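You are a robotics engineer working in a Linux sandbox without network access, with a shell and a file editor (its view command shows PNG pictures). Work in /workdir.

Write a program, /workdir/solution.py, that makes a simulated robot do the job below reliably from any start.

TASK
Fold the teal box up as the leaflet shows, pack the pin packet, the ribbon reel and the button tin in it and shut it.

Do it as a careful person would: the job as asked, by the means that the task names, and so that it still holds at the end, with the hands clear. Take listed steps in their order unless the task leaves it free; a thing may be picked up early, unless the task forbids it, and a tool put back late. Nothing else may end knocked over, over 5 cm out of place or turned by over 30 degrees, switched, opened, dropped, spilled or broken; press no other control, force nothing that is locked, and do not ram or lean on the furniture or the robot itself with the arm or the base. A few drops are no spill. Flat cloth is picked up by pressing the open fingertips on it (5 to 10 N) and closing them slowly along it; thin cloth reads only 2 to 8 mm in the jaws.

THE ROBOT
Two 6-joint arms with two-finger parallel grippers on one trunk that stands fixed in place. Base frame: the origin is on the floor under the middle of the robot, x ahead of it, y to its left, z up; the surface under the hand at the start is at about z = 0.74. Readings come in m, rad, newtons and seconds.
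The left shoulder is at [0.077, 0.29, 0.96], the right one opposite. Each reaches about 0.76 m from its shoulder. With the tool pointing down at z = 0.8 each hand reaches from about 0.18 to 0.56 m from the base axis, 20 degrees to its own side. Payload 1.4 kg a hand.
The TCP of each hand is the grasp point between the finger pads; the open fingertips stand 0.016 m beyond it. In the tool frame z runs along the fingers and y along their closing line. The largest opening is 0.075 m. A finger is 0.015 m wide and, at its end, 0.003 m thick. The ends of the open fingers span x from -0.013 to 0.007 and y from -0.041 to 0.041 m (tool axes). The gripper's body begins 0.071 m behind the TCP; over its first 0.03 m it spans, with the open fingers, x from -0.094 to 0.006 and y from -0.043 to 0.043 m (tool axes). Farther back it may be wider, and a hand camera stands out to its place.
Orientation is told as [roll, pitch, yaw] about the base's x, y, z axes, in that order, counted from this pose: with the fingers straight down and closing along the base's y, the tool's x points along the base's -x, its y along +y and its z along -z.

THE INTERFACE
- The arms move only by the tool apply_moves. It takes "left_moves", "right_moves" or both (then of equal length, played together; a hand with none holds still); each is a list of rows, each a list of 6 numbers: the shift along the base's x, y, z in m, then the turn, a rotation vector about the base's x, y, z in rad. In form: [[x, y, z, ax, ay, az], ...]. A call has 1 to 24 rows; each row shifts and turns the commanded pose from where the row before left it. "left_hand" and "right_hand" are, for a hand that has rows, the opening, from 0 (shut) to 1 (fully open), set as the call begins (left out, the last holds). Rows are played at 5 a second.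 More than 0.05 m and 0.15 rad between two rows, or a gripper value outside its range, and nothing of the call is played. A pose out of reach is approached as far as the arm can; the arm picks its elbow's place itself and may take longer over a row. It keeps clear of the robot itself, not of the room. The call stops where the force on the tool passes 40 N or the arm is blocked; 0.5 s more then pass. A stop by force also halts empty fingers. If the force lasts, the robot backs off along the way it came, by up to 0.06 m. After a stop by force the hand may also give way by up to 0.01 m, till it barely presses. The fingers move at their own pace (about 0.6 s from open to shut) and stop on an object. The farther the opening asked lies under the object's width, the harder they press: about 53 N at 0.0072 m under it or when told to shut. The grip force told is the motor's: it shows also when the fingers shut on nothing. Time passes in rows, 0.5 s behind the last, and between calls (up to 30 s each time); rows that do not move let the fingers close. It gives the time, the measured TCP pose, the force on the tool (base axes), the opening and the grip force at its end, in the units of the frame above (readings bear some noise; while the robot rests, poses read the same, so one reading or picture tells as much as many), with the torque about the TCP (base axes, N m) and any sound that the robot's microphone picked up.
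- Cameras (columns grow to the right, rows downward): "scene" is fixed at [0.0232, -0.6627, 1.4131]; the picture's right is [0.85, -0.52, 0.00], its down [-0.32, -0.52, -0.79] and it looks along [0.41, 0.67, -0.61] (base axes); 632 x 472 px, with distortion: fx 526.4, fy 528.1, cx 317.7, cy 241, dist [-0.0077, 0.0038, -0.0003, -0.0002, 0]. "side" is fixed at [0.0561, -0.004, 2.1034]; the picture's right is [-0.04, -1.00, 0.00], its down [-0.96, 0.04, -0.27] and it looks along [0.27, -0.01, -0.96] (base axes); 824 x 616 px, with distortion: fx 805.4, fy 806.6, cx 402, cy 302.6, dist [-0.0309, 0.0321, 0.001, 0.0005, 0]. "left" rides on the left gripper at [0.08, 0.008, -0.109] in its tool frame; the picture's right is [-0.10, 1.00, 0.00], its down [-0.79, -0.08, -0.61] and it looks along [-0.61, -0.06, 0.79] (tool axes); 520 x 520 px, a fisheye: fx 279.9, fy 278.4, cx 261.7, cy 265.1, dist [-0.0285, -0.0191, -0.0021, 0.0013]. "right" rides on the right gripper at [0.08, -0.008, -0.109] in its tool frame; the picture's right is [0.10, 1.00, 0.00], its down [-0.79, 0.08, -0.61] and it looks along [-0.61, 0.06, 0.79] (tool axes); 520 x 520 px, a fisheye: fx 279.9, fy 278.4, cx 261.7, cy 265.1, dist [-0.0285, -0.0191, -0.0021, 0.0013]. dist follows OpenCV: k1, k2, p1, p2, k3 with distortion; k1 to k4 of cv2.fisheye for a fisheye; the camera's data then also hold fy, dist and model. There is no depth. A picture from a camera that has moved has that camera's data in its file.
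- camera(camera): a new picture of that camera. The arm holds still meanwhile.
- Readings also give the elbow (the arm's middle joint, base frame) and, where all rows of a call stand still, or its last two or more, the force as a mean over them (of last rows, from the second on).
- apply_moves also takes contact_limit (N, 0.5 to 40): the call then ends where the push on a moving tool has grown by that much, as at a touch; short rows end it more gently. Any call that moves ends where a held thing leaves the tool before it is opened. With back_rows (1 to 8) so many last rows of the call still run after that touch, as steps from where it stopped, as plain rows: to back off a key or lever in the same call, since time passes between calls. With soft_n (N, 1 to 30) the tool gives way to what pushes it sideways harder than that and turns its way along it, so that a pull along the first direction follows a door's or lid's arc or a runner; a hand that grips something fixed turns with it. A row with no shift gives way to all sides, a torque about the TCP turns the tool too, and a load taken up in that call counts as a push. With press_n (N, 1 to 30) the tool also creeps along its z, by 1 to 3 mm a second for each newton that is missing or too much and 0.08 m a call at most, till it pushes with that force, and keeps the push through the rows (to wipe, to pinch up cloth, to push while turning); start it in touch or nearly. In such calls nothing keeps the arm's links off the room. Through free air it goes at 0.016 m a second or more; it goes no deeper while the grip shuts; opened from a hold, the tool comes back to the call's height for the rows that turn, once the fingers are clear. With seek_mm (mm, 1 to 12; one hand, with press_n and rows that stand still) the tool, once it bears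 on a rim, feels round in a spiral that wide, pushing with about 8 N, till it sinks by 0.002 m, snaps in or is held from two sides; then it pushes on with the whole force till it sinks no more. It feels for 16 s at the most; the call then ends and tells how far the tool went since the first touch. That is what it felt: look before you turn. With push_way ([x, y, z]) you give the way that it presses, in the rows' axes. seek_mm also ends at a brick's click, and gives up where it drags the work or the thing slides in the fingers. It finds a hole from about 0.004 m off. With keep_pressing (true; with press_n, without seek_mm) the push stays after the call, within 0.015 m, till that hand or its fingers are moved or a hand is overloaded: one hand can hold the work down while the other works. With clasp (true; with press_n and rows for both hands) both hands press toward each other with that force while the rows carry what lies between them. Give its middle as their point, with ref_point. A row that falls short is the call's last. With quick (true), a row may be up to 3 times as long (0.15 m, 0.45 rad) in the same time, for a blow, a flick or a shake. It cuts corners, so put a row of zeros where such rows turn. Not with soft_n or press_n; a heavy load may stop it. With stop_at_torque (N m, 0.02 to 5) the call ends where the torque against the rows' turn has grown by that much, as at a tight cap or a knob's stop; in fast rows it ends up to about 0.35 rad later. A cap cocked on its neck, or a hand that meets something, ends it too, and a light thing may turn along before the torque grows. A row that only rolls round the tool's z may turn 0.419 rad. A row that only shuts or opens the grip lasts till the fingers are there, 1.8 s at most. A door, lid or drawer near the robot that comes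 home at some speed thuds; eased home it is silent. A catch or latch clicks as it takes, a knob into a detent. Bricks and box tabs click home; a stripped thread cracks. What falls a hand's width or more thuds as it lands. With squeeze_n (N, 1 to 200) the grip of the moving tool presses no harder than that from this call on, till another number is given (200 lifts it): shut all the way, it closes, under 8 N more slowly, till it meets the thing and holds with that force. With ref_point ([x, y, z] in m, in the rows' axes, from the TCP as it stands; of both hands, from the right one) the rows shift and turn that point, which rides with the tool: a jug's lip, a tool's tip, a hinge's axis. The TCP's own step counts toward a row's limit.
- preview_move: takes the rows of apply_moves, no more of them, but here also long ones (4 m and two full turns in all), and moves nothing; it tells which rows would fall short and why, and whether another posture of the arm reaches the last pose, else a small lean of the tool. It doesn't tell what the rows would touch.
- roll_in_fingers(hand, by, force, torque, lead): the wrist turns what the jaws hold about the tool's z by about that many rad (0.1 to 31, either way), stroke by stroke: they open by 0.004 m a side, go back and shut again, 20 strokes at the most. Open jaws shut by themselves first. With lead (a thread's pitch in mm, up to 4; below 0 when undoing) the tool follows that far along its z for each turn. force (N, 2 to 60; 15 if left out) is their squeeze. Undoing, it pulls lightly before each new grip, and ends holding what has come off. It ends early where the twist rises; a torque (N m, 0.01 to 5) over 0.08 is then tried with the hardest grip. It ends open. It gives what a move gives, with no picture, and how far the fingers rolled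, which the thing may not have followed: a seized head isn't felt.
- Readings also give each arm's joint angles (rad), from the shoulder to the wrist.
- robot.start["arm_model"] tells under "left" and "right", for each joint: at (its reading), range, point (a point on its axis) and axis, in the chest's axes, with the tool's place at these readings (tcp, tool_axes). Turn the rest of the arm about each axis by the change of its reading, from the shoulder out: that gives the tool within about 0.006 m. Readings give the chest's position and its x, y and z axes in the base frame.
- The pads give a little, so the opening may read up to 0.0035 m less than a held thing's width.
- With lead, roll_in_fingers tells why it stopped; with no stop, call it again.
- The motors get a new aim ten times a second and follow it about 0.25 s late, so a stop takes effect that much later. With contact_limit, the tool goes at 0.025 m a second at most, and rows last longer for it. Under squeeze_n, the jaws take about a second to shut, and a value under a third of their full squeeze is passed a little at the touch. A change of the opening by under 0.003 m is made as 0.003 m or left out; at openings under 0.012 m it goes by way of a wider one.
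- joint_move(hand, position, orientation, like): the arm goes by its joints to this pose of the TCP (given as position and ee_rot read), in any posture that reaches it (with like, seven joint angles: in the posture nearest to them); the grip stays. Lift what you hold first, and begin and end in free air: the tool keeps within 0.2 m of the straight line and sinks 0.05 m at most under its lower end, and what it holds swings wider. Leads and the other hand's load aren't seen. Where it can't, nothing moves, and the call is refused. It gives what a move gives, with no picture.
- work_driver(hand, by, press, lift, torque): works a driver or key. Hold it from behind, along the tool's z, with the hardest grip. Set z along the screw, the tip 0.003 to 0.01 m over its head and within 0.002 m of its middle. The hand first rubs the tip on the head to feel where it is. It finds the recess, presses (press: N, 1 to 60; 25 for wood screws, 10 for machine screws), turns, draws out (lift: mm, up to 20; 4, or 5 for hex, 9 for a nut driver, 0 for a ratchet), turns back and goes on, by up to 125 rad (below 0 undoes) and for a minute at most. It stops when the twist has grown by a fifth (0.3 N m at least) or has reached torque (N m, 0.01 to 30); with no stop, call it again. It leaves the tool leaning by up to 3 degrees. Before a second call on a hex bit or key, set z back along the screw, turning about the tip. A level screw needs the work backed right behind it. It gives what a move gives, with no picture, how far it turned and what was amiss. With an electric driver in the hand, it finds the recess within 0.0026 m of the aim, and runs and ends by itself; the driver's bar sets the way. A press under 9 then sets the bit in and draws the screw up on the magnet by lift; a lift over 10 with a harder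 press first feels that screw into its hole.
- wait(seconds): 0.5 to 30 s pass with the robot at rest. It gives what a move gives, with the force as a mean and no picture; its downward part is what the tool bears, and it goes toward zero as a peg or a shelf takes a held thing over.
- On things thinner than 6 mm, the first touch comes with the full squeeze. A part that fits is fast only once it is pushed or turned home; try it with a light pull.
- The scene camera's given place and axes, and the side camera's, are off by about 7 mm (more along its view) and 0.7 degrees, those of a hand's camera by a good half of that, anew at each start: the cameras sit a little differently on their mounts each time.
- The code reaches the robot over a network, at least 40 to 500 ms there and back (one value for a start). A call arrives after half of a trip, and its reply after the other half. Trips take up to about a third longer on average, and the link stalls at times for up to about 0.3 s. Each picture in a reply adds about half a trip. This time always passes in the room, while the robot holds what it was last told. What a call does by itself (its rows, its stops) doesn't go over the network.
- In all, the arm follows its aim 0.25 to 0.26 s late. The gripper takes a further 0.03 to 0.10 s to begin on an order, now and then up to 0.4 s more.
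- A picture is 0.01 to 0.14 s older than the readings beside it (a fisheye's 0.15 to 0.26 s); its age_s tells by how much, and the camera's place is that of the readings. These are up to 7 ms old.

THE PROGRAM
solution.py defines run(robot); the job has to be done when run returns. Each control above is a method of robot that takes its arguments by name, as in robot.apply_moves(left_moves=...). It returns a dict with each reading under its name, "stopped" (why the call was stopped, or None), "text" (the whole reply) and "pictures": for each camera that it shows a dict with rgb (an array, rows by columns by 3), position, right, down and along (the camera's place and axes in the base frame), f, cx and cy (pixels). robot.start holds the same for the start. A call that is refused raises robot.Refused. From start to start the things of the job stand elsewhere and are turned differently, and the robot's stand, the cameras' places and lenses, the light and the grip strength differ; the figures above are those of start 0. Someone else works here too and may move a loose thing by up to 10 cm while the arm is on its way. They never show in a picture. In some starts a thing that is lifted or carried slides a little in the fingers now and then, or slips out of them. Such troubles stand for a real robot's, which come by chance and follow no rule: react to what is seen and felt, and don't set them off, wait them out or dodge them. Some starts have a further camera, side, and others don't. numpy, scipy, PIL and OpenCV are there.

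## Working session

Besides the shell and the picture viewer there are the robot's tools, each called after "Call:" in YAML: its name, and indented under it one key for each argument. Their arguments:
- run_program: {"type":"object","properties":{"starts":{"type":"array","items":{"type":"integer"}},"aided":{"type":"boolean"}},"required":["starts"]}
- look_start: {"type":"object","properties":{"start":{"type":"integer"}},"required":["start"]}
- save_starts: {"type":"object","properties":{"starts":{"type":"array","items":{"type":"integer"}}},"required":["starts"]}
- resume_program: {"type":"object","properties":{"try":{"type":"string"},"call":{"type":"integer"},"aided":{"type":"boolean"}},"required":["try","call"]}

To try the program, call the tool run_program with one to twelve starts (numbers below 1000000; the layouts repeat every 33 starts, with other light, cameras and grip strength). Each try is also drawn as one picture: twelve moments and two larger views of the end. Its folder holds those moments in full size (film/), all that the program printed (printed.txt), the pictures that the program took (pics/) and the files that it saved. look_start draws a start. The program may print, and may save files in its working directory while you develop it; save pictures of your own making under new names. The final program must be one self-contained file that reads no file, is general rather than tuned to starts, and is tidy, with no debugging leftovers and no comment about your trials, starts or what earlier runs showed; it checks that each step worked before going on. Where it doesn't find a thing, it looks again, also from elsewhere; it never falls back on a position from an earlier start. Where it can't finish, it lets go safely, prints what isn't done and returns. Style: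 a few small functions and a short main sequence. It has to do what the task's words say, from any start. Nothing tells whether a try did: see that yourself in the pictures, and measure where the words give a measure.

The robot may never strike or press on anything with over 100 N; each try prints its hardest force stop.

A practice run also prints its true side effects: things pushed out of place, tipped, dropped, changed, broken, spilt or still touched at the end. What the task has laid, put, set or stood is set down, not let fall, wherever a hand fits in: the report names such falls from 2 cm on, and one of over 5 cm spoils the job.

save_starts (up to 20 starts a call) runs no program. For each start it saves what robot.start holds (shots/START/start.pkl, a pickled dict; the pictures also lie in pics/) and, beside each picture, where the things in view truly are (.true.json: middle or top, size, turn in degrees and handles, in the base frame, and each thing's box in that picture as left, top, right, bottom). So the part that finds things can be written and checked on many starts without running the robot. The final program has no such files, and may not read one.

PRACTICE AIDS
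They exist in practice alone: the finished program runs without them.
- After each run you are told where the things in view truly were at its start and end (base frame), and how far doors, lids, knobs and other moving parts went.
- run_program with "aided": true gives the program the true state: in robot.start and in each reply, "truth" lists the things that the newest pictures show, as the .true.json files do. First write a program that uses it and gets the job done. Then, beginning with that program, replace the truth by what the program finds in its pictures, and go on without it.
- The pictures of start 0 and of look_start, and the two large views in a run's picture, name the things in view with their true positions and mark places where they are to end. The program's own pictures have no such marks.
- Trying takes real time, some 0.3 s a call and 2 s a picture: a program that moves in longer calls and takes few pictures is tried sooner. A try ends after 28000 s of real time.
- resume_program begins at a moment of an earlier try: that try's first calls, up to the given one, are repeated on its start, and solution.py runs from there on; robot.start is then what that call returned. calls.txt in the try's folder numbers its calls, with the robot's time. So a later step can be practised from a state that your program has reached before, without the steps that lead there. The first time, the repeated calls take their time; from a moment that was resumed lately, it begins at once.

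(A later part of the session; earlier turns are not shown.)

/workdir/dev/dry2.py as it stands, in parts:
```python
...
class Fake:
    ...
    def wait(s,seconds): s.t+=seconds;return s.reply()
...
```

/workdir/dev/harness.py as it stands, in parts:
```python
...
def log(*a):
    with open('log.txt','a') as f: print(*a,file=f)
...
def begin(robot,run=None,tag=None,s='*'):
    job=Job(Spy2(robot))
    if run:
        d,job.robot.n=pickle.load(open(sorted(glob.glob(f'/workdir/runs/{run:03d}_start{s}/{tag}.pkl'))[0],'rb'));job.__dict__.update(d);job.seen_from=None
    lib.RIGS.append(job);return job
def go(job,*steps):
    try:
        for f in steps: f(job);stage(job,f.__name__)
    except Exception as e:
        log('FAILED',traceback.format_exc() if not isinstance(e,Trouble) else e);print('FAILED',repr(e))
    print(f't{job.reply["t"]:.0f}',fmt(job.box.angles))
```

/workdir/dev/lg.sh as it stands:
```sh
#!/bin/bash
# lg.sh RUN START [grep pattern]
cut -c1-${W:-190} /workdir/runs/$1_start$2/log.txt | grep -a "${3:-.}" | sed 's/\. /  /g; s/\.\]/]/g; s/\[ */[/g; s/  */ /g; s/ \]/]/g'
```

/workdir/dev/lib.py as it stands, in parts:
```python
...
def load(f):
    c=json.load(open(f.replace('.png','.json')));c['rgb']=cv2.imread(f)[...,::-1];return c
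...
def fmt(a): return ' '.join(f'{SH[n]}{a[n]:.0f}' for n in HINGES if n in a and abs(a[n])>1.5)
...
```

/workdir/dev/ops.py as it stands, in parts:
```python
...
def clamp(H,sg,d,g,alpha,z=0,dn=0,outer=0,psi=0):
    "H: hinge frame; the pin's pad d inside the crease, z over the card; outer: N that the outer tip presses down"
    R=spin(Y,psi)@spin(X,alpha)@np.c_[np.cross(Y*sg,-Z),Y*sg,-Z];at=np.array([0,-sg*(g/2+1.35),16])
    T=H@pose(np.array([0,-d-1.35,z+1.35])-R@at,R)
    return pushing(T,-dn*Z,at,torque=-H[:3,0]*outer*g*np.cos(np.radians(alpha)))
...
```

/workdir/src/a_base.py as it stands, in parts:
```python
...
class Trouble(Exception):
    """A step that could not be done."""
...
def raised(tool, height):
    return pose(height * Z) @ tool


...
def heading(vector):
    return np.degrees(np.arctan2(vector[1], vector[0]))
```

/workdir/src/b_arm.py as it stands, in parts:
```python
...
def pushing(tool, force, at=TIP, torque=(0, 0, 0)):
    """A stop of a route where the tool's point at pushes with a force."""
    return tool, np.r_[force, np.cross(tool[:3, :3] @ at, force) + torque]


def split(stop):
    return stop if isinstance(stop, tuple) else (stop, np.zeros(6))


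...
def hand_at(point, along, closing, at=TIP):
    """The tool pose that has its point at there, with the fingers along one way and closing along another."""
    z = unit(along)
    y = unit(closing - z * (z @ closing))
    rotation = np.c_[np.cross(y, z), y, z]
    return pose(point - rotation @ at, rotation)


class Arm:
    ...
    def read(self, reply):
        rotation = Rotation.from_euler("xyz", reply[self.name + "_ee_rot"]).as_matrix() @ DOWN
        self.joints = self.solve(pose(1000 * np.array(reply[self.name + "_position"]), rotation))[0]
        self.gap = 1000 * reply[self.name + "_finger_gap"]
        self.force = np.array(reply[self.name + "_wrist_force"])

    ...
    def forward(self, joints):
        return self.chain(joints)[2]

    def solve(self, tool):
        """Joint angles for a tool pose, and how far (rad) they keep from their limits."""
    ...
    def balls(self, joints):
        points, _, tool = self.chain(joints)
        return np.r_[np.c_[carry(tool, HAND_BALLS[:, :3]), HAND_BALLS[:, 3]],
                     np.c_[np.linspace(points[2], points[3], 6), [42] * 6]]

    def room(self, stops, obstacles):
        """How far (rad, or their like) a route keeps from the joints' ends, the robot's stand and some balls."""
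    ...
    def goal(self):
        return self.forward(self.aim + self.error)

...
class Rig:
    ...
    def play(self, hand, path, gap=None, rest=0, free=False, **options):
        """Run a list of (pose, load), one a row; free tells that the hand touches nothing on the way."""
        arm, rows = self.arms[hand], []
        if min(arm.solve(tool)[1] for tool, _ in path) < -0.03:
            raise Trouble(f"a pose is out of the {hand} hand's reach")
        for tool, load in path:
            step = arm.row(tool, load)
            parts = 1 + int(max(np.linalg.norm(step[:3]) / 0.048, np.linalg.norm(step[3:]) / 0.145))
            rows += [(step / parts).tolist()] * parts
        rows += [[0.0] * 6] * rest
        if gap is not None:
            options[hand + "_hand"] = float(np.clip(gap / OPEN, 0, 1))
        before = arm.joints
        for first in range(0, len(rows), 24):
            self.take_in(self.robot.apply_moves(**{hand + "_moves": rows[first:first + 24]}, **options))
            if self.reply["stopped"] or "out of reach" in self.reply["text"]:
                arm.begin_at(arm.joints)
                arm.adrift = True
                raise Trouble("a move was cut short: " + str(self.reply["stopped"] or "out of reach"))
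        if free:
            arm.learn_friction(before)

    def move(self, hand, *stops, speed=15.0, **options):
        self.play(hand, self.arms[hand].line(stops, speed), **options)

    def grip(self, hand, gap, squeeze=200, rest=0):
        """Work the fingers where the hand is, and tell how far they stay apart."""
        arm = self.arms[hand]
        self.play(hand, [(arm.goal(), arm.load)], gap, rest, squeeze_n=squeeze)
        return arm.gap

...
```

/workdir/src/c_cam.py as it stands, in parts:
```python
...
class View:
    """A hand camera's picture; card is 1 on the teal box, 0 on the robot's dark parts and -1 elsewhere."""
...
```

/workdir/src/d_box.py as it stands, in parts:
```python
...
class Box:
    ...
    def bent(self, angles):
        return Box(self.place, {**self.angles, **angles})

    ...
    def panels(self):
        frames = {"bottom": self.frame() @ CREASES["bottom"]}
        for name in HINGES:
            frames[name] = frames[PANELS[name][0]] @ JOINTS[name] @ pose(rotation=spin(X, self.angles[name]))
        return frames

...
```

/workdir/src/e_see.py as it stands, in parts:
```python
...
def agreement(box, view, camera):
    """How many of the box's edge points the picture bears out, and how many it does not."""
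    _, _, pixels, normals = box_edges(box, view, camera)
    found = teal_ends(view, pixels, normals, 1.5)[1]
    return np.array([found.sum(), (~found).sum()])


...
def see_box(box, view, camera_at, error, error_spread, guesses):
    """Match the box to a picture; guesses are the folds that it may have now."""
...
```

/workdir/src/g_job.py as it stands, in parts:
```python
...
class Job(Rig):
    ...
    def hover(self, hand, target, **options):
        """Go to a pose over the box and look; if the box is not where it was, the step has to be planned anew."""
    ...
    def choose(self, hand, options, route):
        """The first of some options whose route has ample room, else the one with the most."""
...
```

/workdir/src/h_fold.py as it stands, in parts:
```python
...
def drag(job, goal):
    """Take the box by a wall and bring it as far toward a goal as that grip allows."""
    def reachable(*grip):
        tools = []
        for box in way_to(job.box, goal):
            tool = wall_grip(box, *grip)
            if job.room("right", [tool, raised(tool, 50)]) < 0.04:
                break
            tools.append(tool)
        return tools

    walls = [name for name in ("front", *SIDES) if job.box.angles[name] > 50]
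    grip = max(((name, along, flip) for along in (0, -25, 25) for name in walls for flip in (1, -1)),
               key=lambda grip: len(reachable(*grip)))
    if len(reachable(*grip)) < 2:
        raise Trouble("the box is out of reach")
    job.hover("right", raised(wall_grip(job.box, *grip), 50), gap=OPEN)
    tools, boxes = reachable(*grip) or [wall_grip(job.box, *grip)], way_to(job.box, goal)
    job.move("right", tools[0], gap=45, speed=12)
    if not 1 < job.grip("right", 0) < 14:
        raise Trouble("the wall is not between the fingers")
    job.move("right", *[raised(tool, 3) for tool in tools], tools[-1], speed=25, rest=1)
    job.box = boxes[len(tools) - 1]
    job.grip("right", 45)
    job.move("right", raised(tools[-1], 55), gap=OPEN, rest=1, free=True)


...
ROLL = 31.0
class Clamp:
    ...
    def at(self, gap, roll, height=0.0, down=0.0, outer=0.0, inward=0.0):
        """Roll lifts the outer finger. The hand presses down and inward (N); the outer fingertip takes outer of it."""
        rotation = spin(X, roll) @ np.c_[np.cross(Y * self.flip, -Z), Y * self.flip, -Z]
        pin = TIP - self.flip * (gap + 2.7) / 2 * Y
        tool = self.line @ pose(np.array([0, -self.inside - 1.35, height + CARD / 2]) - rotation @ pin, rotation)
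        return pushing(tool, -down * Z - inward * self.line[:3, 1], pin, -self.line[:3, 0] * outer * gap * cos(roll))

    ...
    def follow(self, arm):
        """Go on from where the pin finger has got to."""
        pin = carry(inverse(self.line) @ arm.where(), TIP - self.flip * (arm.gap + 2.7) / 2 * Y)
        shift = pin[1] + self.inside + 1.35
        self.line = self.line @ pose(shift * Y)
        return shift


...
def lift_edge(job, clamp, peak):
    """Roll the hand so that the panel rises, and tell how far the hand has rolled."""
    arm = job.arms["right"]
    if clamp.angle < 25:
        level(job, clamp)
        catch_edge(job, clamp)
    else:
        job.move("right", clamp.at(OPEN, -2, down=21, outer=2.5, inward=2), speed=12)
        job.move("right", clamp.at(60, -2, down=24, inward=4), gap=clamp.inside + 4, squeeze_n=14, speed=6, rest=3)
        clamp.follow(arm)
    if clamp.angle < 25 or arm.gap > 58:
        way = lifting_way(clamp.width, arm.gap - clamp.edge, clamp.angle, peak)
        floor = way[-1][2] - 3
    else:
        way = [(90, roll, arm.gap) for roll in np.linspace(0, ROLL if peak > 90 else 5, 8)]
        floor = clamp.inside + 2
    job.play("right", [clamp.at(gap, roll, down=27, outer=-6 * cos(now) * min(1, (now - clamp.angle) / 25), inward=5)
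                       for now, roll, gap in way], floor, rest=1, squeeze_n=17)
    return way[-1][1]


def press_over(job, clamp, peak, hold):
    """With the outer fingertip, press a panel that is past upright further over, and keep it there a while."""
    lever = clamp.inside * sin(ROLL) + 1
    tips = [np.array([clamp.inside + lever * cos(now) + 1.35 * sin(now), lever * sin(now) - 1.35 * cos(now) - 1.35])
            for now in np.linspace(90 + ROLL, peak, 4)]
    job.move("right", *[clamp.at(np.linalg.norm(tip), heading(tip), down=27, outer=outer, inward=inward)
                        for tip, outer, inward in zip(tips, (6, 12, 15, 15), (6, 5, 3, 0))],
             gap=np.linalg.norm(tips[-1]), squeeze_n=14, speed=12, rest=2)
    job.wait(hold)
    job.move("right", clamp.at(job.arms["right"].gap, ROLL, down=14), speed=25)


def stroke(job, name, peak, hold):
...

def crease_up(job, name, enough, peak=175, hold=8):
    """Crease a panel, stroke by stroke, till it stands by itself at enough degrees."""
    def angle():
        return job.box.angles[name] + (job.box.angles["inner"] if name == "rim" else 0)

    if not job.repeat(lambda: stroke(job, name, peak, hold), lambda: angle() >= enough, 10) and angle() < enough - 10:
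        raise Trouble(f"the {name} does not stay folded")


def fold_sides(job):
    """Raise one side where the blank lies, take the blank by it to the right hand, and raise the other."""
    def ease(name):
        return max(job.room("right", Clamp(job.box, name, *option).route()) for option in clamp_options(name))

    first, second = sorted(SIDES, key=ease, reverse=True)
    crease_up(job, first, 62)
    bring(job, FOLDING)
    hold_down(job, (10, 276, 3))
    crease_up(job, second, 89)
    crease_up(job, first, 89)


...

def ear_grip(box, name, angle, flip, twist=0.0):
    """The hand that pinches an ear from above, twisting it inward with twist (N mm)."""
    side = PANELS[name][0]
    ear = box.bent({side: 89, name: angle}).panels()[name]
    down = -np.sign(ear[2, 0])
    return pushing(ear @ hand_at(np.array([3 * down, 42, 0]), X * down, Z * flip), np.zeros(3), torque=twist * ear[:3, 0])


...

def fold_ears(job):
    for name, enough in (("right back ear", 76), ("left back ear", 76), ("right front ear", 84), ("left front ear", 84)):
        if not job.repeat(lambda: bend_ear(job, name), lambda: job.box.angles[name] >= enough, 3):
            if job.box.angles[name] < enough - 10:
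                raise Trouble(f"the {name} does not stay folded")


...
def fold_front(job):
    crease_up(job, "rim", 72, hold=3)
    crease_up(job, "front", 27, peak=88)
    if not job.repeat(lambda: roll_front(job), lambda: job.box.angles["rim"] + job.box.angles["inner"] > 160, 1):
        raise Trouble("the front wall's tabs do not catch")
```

```bash
cd /workdir; python3 - <<'E'
p='src/h_fold.py';s=open(p).read()
s=s.replace('''        floor = clamp.inside + 2
''','''        floor = clamp.inside * cos(way[-1][1]) - 1
''')
s=s.replace('''    job.move("right", *[clamp.at(np.linalg.norm(tip), heading(tip), down=27, outer=outer, inward=inward)
                        for tip, outer, inward in zip(tips, (6, 12, 15, 15), (6, 5, 3, 0))],
             gap=np.linalg.norm(tips[-1]), squeeze_n=14, speed=12, rest=2)
''','''    job.move("right", *[clamp.at(np.linalg.norm(tip), heading(tip), down=26, outer=outer, inward=7)
                        for tip, outer in zip(tips, (3, 7, 9, 9))],
             gap=np.linalg.norm(tips[-1]), squeeze_n=14, speed=8, rest=2)
''')
s=s.replace('def crease_up(job, name, enough, peak=175, hold=8):','def crease_up(job, name, enough, peak=154, hold=12):')
s=s.replace('crease_up(job, first, 62)','crease_up(job, first, 50)').replace('if job.box.angles[name] > 50]','if job.box.angles[name] > 38]')
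s=s.replace('crease_up(job, second, 89)','crease_up(job, second, 81)').replace('crease_up(job, first, 89)','crease_up(job, first, 81)')
s=s.replace('crease_up(job, "rim", 72, hold=3)','crease_up(job, "rim", 72, peak=170, hold=3)')
s=s.replace('lambda: angle() >= enough, 10)','lambda: angle() >= enough, 7)')
open(p,'w').write(s)
E
cat > solution.py <<'E'
import sys;sys.path.insert(0,'/workdir/dev')
from harness import *
def run(robot):
    go(begin(robot),survey,fold_sides,fold_ears,fold_front)
E
cat > dev/ls.sh <<'E'
#!/bin/bash
# ls.sh RUN START [from look no.]: one-line story of a run
grep -a '^L\|TROUB\|^mark\|FAILED\|heard' /workdir/runs/$1_start$2/log.txt | python3 -c "
import sys,re
last={};out=[];frm=int(sys.argv[1])
for l in sys.stdin:
    m=re.match(r'L(\d+) t\d+ (.) s([\d.]+) \[(.*?)\] d(\[.*?\]|-)([^|]*)(\|.*)?',l)
    if m:
        a=dict(re.findall(r'([A-Za-z]+)(-?\d+)',m[6]));ch=' '.join(k+v for k,v in a.items() if abs(int(v)-int(last.get(k,0)))>2);last=a;n=int(m[1])
        pl=[float(v) for v in m[4].split()];mv='' if 'pl0' in dir() and max(abs(x-y) for x,y in zip(pl,pl0))<14 else '@%d,%d,%d'%tuple(pl)
        if mv: pl0=pl
        if n>=frm: out.append(f\"{n}{m[2] if m[2]=='l' else ''}{' s'+m[3] if float(m[3])<.75 else ''}{mv} {ch} {(m[7] or '').strip()}\".strip())
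    elif 'n' not in dir() or n>=frm: out.append('<'+l.strip().replace('TROUBLE ','').replace('a move was cut short: ','')[:(400 if 'FAILED' in l else 46)]+'>')
print('; '.join(out))
" ${3:-0}
E
chmod +x dev/ls.sh; dev/ls.sh 071 26 170; cd dev; timeout 500 python3 dry2.py 0 | tail -12
```

```text
170; 181; <stopped in row 7 (right hand): the force on th>; 191@399,-363,-16; 197 LS80; 208; 220@372,-346,-20; 231@356,-336,-22; 242@340,-324,-24; 253@324,-313,-26; 264@309,-301,-29; 275; 286@289,-279,-33; 297; 308@274,-261,-37; <mark fold_sides: call 308 t686>
0 t381 F90 Rim86 In94 LS95 LF88 LB88 RS95 RF88 RB88
    urvey:0.15/106/271 sides:0.30/124/17 _ears:0.10/14/87 front:0.26/178/48
```

```bash
cd /workdir; W=130 dev/lg.sh 071 26 | grep -a -A10 '^L242' | cut -c1-110
```

```text
L242 t513 r s0.88 [340 -324 -24] d[15.6 5.9 1] LS79 RS81 
 m243 stroke r tip[68 2 12] off[-1 2 -1] g75 f[1 0 1] [324 -330 -25] LS80 RS79
 m244 stroke r tip[69 2 3] off[-0 2 2] g75 f[-0 -0 5] [324 -330 -25] LS80 RS79
 m245 lift_edge r tip[68 3 2] off[-1 3 0] g75 f[0 -1 16] [324 -330 -25] LS80 RS79
 m246 lift_edge r tip[58 2 1] off[-4 2 -1] g56 f[4 -0 21] [326 -331 -25] LS80 RS79
 m247 lift_edge r tip[47 2 15] off[-7 2 -2] g53 f[3 1 14] [323 -329 -25] LS80 RS105
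 m248 press_over r tip[57 2 3] off[15 2 -1] g24 f[-0 -0 25] [323 -329 -25] LS80 RS136 RF-4 RB-4
 m250 press_over r tip[40 4 9] off[1 4 -1] g23 f[4 1 8] [311 -321 -27] LS80 RS123
 m251 stroke r tip[70 3 8] off[3 3 2] g75 f[-1 -0 1] [309 -319 -28] LS80 RS79
 m252 stroke r tip[68 0 63] off[1 0 1] g75 f[-0 1 -2] [309 -319 -28] LS80 RS79
L253 t541 r s0.88 [324 -313 -26] d[15.2 5.6 1.7] LS79 RS81 
```

```bash
cd /workdir; python3 - <<'E'
p='src/h_fold.py';s=open(p).read()
s=s.replace('''    job.wait(hold)
    job.move("right", clamp.at(job.arms["right"].gap, ROLL, down=14), speed=25)
''','''    job.wait(hold)
    clamp.follow(job.arms["right"])
    job.move("right", clamp.at(job.arms["right"].gap, ROLL, down=14), speed=25)
''')
s=s.replace('''        press_over(job, clamp, peak, hold)
''','''        press_over(job, clamp, peak, hold)
    clamp.follow(arm)
''')
open(p,'w').write(s)
E
```

```text
(no output)
```

Call:
run_program:
  starts: [26,9]
  aided: true

```text
start 26: the program ran to its end; ended at 638 s after 319 calls; force stops 0; side effects: notions flap is still touched; picture: runs/072_start26/film.png
truly, at the start (base frame, m): teal box middle [0.429, -0.182, 0.741], turned -87.0 degrees; pin packet middle [0.438, 0.128, 0.756], turned -87.0 degrees; teal box inside top [0.431, -0.182, 0.743], turned -87.0 degrees; ribbon reel middle [0.363, 0.122, 0.756], turned 90.0 degrees; button tin middle [0.287, 0.131, 0.756], turned -98.0 degrees; teal box left front ear middle [0.323, -0.085, 0.741], turned to -0.0 degrees (shut 90.0, open 0.0); goods tray middle [0.363, 0.127, 0.745], turned -90.0 degrees; teal box wall top middle [0.306, -0.189, 0.741], turned to -0.0 degrees (shut 90.0, open 0.0); teal box front wall middle [0.331, -0.188,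 0.741], turned to -0.0 degrees (shut 90.0, open 0.0); teal box inner wall middle [0.282, -0.191, 0.741], turned to 0.0 degrees (shut 90.0, open 0.0); teal box left side middle [0.423, -0.079, 0.741], turned to 0.0 degrees (shut 90.0, open 0.0); teal box right front ear middle [0.335, -0.291, 0.741], turned to -0.0 degrees (shut 90.0, open 0.0); teal box right side middle [0.435, -0.285, 0.741], turned to 0.0 degrees (shut 90.0, open 0.0); teal box left back ear middle [0.521, -0.074, 0.741], turned to 0.0 degrees (shut 90.0, open 0.0); teal box back wall middle [0.527, -0.177, 0.741], turned to -0.0 degrees (shut 90.0, open 0.0); teal box right back ear middle [0.533, -0.28, 0.741], turned to 0.0 degrees (shut 90.0, open 0.0)
truly, at the end (base frame, m): teal box middle [0.375, -0.362, 0.742], turned -20.0 degrees; pin packet middle [0.438, 0.128, 0.756], turned -87.0 degrees; teal box inside top [0.376, -0.36, 0.743], turned -20.0 degrees; ribbon reel middle [0.363, 0.122, 0.756], turned 90.0 degrees; button tin middle [0.287, 0.131, 0.756], turned -98.0 degrees; teal box lid flap middle [0.471, -0.099, 0.741], turned to -0.1 degrees (shut 90.0, open 0.0); teal box left front ear middle [0.299, -0.411, 0.764], turned to 91.5 degrees (shut 90.0, open 0.0); teal box front wall middle [0.342, -0.454, 0.742], turned to 0.0 degrees (shut 90.0, open 0.0); teal box right front ear middle [0.403, -0.45, 0.766], turned to 90.2 degrees (shut 90.0, open 0.0); teal box wall top middle [0.333, -0.478, 0.742], turned to 9.1 degrees (shut 90.0, open 0.0); teal box lid middle [0.441, -0.182, 0.741], turned to -0.0 degrees (shut 90.0, open 0.0); teal box inner wall middle [0.325, -0.499, 0.752], turned to 15.9 degrees (shut 90.0, open 0.0); teal box right lid wing middle [0.529,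 -0.212, 0.742], turned to 0.1 degrees (shut 90.0, open 0.0); teal box left side middle [0.298, -0.334, 0.763], turned to 88.8 degrees (shut 90.0, open 0.0); teal box left lid wing middle [0.354, -0.148, 0.742], turned to 0.0 degrees (shut 90.0, open 0.0); teal box right side middle [0.454, -0.391, 0.763], turned to 84.0 degrees (shut 90.0, open 0.0)
truly, parts that move: teal box left front ear turns from 90 (shut) to 0 (open) degrees: -0 at the start, -44.9 to 156.4 on the way, 91.5 at the end; teal box wall top turns from 90 (shut) to 0 (open) degrees: -0 at the start, -4.4 to 84.9 on the way, 9.1 at the end; teal box front wall turns from 90 (shut) to 0 (open) degrees: -0 at the start, -4 to 0.7 on the way, 0 at the end; teal box inner wall turns from 90 (shut) to 0 (open) degrees: 0 at the start, -0.1 to 65.5 on the way, 15.9 at the end; teal box left side turns from 90 (shut) to 0 (open) degrees: 0 at the start, 0 to 150.6 on the way, 88.8 at the end; teal box right front ear turns from 90 (shut) to 0 (open) degrees: -0 at the start, -10.4 to 151.3 on the way, 90.2 at the end; teal box right side turns from 90 (shut) to 0 (open) degrees: 0 at the start, 0 to 141.1 on the way, 84 at the end; teal box left back ear turns from 90 (shut) to 0 (open) degrees: 0 at the start, -44.9 to 156.1 on the way, 91.6 at the end
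FAILED Trouble('the front does not stay folded')
t637 Rim31 In44 LS89 LF92 LB93 RS83 RF91 RB91

start 9: the program ran to its end; ended at 357 s after 157 calls; force stops 0; side effects: notions lid is still touched; picture: runs/072_start9/film.png
truly, at the start (base frame, m): teal box middle [0.437, -0.236, 0.741], turned -101.0 degrees; pin packet middle [0.522, 0.022, 0.756], turned -91.0 degrees; teal box inside top [0.439, -0.237, 0.743], turned -101.0 degrees; ribbon reel middle [0.447, 0.023, 0.756], turned 86.0 degrees; button tin middle [0.372, 0.038, 0.756], turned -102.0 degrees; goods tray middle [0.447, 0.028, 0.745], turned -94.0 degrees; teal box wall top middle [0.316, -0.214, 0.741], turned to -0.0 degrees (shut 90.0, open 0.0); teal box front wall middle [0.34, -0.218, 0.741], turned to -0.0 degrees (shut 90.0, open 0.0); teal box inner wall middle [0.292, -0.209, 0.741], turned to 0.0 degrees (shut 90.0, open 0.0); teal box right front ear middle [0.319, -0.319, 0.741], turned to -0.0 degrees (shut 90.0, open 0.0); teal box left front ear middle [0.357, -0.117, 0.741], turned to -0.0 degrees (shut 90.0, open 0.0); teal box right side middle [0.418, -0.338, 0.741], turned to 0.0 degrees (shut 90.0, open 0.0); teal box left side middle [0.456, -0.135, 0.741], turned to 0.0 degrees (shut 90.0, open 0.0); teal box back wall middle [0.533, -0.255, 0.741], turned to -0.0 degrees (shut 90.0, open 0.0); teal box right back ear middle [0.514, -0.356, 0.741], turned to 0.0 degrees (shut 90.0, open 0.0); teal box left back ear middle [0.552, -0.153, 0.741], turned to 0.0 degrees (shut 90.0, open 0.0)
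truly, at the end (base frame, m): teal box middle [0.377, -0.39, 0.742], turned -26.0 degrees; pin packet middle [0.522, 0.022, 0.756], turned -91.0 degrees; teal box inside top [0.377, -0.388, 0.743], turned -26.0 degrees; ribbon reel middle [0.447, 0.023, 0.756], turned 86.0 degrees; button tin middle [0.372, 0.038, 0.756], turned -102.0 degrees; teal box lid flap middle [0.499, -0.138, 0.742], turned to 0.5 degrees (shut 90.0, open 0.0); teal box right front ear middle [0.396, -0.48, 0.766], turned to 90.5 degrees (shut 90.0, open 0.0); teal box lid middle [0.46, -0.218, 0.741], turned to 0.4 degrees (shut 90.0, open 0.0); teal box front wall middle [0.334, -0.478, 0.742], turned to 0.2 degrees (shut 90.0, open 0.0); teal box right side middle [0.452, -0.426, 0.763], turned to 84.0 degrees (shut 90.0, open 0.0); teal box wall top middle [0.323, -0.5, 0.742], turned to 0.0 degrees (shut 90.0, open 0.0); teal box inner wall middle [0.312, -0.523, 0.742], turned to 0.0 degrees (shut 90.0, open 0.0); teal box right lid wing middle [0.545, -0.256, 0.742], turned to 0.1 degrees (shut 90.0, open 0.0); teal box left lid wing middle [0.377, -0.174, 0.742], turned to 0.1 degrees (shut 90.0, open 0.0); teal box left front ear middle [0.254, -0.441, 0.763], turned to -12.0 degrees (shut 90.0, open 0.0); teal box left side middle [0.302, -0.354, 0.763], turned to 87.3 degrees (shut 90.0, open 0.0)
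truly, parts that move: teal box wall top turns from 90 (shut) to 0 (open) degrees: -0 at the start, -0 to 0.1 on the way, 0 at the end; teal box front wall turns from 90 (shut) to 0 (open) degrees: -0 at the start, -0 to 0.7 on the way, 0.2 at the end; teal box inner wall turns from 90 (shut) to 0 (open) degrees: 0 at the start, 0 to 0 on the way, 0 at the end; teal box right front ear turns from 90 (shut) to 0 (open) degrees: -0 at the start, -9.5 to 151.4 on the way, 90.5 at the end; teal box left front ear turns from 90 (shut) to 0 (open) degrees: -0 at the start, -27.9 to 0.8 on the way, -12 at the end; teal box right side turns from 90 (shut) to 0 (open) degrees: 0 at the start, 0 to 140.6 on the way, 84 at the end; teal box left side turns from 90 (shut) to 0 (open) degrees: 0 at the start, 0 to 146.3 on the way, 87.3 at the end; teal box back wall turns from 90 (shut) to 0 (open) degrees: -0 at the start, -0.8 to 0.2 on the way, -0.4 at the end
FAILED Trouble('the left front ear does not stay folded')
t356 LS89 LB90 RS85 RF93 RB88
```

```bash
cd /workdir; for s in 26 9; do dev/ls.sh 072 $s; done
```

```text
7@436,-176,-86; 10; 14l; 18l; <mark survey: call 19 t34>; 24; 35 RS19; 45 RS41; 53 RS61; 59@380,-350,-18; 64l; 68; 78 LS19; 89 LS35; 97 LS62; 108 LS90 | LB0/-22 LF0/-22; 111; 122 s0.74 RS85; <mark fold_sides: call 122 t244>; 128  | LB0/-22; 138 RB89 | LB0/-22; 141  | LB0/-22 LF0/-22; 151 LB91 | LF0/-22; 153 RS86 | LF0/-22; 163 RF93 | LF0/-22; 165 s0.72  | LF0/-22; 175 LF93; <mark fold_ears: call 175 t406>; 181; 191 Rim6 In7 | In7/15 Rim6/1; 201 In12 | In12/26 Rim8/2; 211 Rim13 In19 | In19/31 Rim13/3; 219 Rim32 In45 | In45/35 Rim32/41; <the fingertips have not come down as they shou>; 229 s0.71  | In45/28 Rim32/17; <the outer finger has missed the edge>; 244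  | Rim32/10 In45/19; <the outer finger has missed the edge>; 260 s0.73  | Rim32/10 In44/19; 265 s0.74  | Rim32/10 In44/19; <the outer finger has missed the edge>; 280 s0.73  | Rim32/9 In44/18; <the outer finger has missed the edge>; 293  | In44/17 Rim31/9; <the outer finger has missed the edge>; 306 s0.71  | Rim31/9 In44/16; <the outer finger has missed the edge>; 319 s0.71  | Rim31/9 In44/16; <FAILED the front does not stay folded>
6@432,-216,-97; 9; 12l@436,-238,-101; 14l; <mark survey: call 16 t34>; 19; 29 RS17; 40 RS33; 48 RS61; 54@371,-388,-24; 59l RS59; 63; 73 LS20; 83 LS34; 92 LS63; 103 LS88 | LB0/-12 LF0/-12; 107; 118 RS85; <mark fold_sides: call 118 t238>; 123  | LB0/-12; 133 RS82 RB89 | LB0/-12; 135  | LB0/-12 LF0/-12; 145 LB89 | LF0/-12; 147 RS85; 157 RF93 | LF0/-12; <the right hand has no room for a step>; <the right hand has no room for a step>; <the right hand has no room for a step>; <FAILED the left front ear does not stay folded>
```

```bash
cd /workdir; stat -c '%y %n' runs/072_start26/{solution.py,log.txt,film.png,survey.pkl,fold_sides.pkl,fold_ears.pkl} | cut -c12-19,36-; cd dev; cat > t5.py <<'E'
from lib import *
import time
d,n=pickle.load(open('/workdir/runs/072_start9/fold_sides.pkl','rb'))
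job=Job.__new__(Job);job.__dict__.update(d)
h,before,q,mount,err,box,pl,an=pickle.load(open('/workdir/runs/072_start9/look157.pkl','rb'))
print(box.place,fmt(box.angles));arm=job.arms['right'];name='left front ear'
for flip in (1,-1):
  for a in (-20,0,40,90,135,155):
    T=ear_grip(box,name,a,flip)[0];j,r=arm.solve(T);print(flip,a,(100*j).round(),round(r,2),round(job.room('right',[T]),2))
E
python3 t5.py
```

```text
19:55:49 runs/072_start26/solution.py
20:12:54 runs/072_start26/log.txt
00:00:00 runs/072_start26/film.png
19:56:44 runs/072_start26/survey.pkl
20:02:33 runs/072_start26/fold_sides.pkl
20:07:14 runs/072_start26/fold_ears.pkl
[ 369.9 -388.7  -26.9] LS89 LB90 RS85 RF93 RB88
1 -20 [-90.  20. 255.  38.  -1. 149.] 0.5 -0.12
1 0 [-87.  28. 243.  42.  -1. 117.] 0.63 -0.02
1 40 [-73.  41. 223.  49.  -0.  61.] 0.83 0.28
1 90 [-51.  46. 213.  53.  -0.  -4.] 0.92 0.11
1 135 [-30.  40. 223.  49.   0. -62.] 0.82 0.1
1 155 [-23.  35. 232.  45.   0. -89.] 0.73 0.14
-1 -20 [ -51.   22.  251.   39.   -0. -127.] 0.55 0.06
-1 0 [ -51.   22.  251.   39.   -0. -161.] 0.44 0.05
-1 40 [ -52.   22.  252.   39.   -0. -231.] -0.26 -0.26
-1 90 [-52.  22. 252.  39.  -0. 309.] -1.03 -1.03
-1 135 [-53.  22. 252.  39.  -0. 230.] -0.24 -0.24
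-1 155 [-53.  22. 251.  39.  -0. 195.] 0.11 0.05
```

```bash
cd /workdir; python3 - <<'E'
p='src/h_fold.py';s=open(p).read()
a=s.index("def ear_grip");b=s.index("def fold_ears")
s=s[:a]+'''def ear_grip(box, name, angle, flip, lean, twist=0.0):
    """The hand that pinches an ear from above, leaning toward its root, and twists it inward with twist (N mm)."""
    ear = box.bent({PANELS[name][0]: 89, name: angle}).panels()[name]
    down = -np.sign(ear[2, 0]) * X
    tool = ear @ hand_at(3 * down + 42 * Y, cos(lean) * down + sin(lean) * Y, Z * flip)
    return pushing(tool, np.zeros(3), torque=twist * ear[:3, 0])


def bend_ear(job, name):
    def arc(first, last, grip, twist=0.0):
        return [ear_grip(job.box, name, angle, *grip, twist) for angle in np.linspace(first, last, 9)]

    start = job.box.angles[name]
    top, *grip = job.choose("right", [(top, flip, lean) for top in (155, 150, 145, 135) for lean in (0, 12, 22, -12)
                                      for flip in (1, -1)], lambda top, *grip: arc(start, top, grip))
    job.hover("right", raised(ear_grip(job.box, name, start, *grip)[0], 55), gap=OPEN)
    start = job.box.angles[name]
    job.doubt_folds(name)
    tool = ear_grip(job.box, name, start, *grip)[0]
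    job.move("right", raised(tool, 40), tool, gap=36, speed=12)
    if not 1 < job.grip("right", 0) < 5:
        raise Trouble("the ear is not between the fingers")
    job.move("right", *arc(start, top, grip, 230), speed=25, rest=1)
    job.wait(12 if "front" in name else 5)
    job.move("right", *arc(top, 0.59 * top, grip, 20), speed=25)
    job.grip("right", 25)
    job.move("right", raised(job.arms["right"].goal(), 35))
    job.move("right", raised(job.arms["right"].goal(), 22), gap=OPEN, rest=1, free=True)


'''+s[b:]
open(p,'w').write(s)
E
cd dev; cat > t5.py <<'E'
from lib import *
import time
d,n=pickle.load(open('/workdir/runs/072_start9/fold_sides.pkl','rb'))
job=Job.__new__(Job);job.__dict__.update(d)
h,before,q,mount,err,box,pl,an=pickle.load(open('/workdir/runs/072_start9/look157.pkl','rb'))
arm=job.arms['right'];name='left front ear'
for lean in (0,12,22,-12):
  print(lean,[round(job.room('right',[ear_grip(box,name,a,1,lean)[0]]),2) for a in (-20,0,40,90,135,155)])
v=View(load(sorted(glob.glob('/workdir/runs/072_start9/pics/*right.png'))[-1]));cam=arm.forward(q+err)@mount
t=time.time();[agreement(box,v,cam) for _ in range(20)];print((time.time()-t)/20)
t=time.time();see_box(box,v,lambda e:arm.forward(q+e)@mount,err,PLAY,[]);print(time.time()-t)
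E
python3 t5.py; ls ../runs/072_start9/pics | tail -3; cat ov.py
```

```text
0 [np.float64(-0.12), np.float64(-0.02), np.float64(0.28), np.float64(0.11), np.float64(0.1), np.float64(0.14)]
12 [np.float64(-0.13), np.float64(0.0), np.float64(0.21), np.float64(-0.04), np.float64(-0.07), np.float64(0.04)]
22 [np.float64(-0.17), np.float64(-0.0), np.float64(0.15), np.float64(-0.15), np.float64(-0.16), np.float64(0.02)]
-12 [np.float64(-0.18), np.float64(0.03), np.float64(0.32), np.float64(0.29), np.float64(0.28), np.float64(0.29)]
0.013616907596588134
0.35218024253845215
182_right.png
194_right.json
194_right.png
"ov.py RUN START n n n... : overlays of looks"
from lib import *
import sys
d=f'/workdir/runs/{int(sys.argv[1]):03d}_start{sys.argv[2]}/';ims=[]
def pic(d,n):
    L=pickle.load(open(d+f'look{n}.pkl','rb'));hand=L[0]
    fs=sorted(glob.glob(d+'look*.pkl'),key=lambda f:int(re.findall(r'look(\d+)',f)[0]));ps=sorted([p for p in glob.glob(d+'pics/*.png') if not p.split('/')[-1].startswith('000') and ('left' in p or 'right' in p)],key=lambda p:int(p.split('/')[-1].split('_')[0]))
    return L,View(load(ps[fs.index(d+f'look{n}.pkl')]))
if __name__=='__main__':
    for n in sys.argv[3:]:
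        (hand,before,q,mount,err,box,pl,an),v=pic(d,n);a=Arm(hand,start(int(sys.argv[2])%33))
        K=int(os.environ.get('K',2));im=overlay(box,v,a.forward(q+err)@mount,K)[:400*K];cv2.putText(im,n,(5,25),0,.8,(255,255,255),2);ims.append(im)
    while len(ims)%2 and len(ims)>1: ims.append(0*ims[0])
    cv2.imwrite('/workdir/view/o.png',np.vstack([np.hstack(ims[i:i+2]) for i in range(0,len(ims),2)]))
```

```bash
cd /workdir/dev; cat >> t5.py <<'E'
for lean in (0,-12):
  for a in (-20,0,90):
    T=ear_grip(box,name,a,1,lean)[0];j,r=arm.solve(T);balls=arm.balls(j);x,y,z=(balls[:,:3]-arm.base).T
    stand=np.linalg.norm(np.maximum([x-115,np.abs(balls[:,1])-435,z+48],0),axis=0)-balls[:,3];col=np.hypot(np.hypot(x,y),np.maximum(z-80,0))-65-balls[:,3]
    print(lean,a,stand.argmin(),stand.min().round(),balls[stand.argmin()],col.argmin(),col.min().round())
E
python3 t5.py | tail -6; K=1 python3 ov.py 72 26 108 219 229 319
```

```text
0 -20 0 -9.0 [ 192.6 -429.5  853.4   27. ] 14 57.0
0 0 0 5.0 [ 201.3 -452.5  853.7   27. ] 14 75.0
0 90 9 25.0 [ 227.8 -398.7  893.7   28. ] 12 101.0
-12 -20 0 -19.0 [ 178.7 -442.6  847.4   27. ] 14 66.0
-12 0 0 12.0 [ 192.8 -469.7  847.9   27. ] 13 89.0
-12 90 9 51.0 [ 254.  -412.   907.9   28. ] 12 115.0
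```

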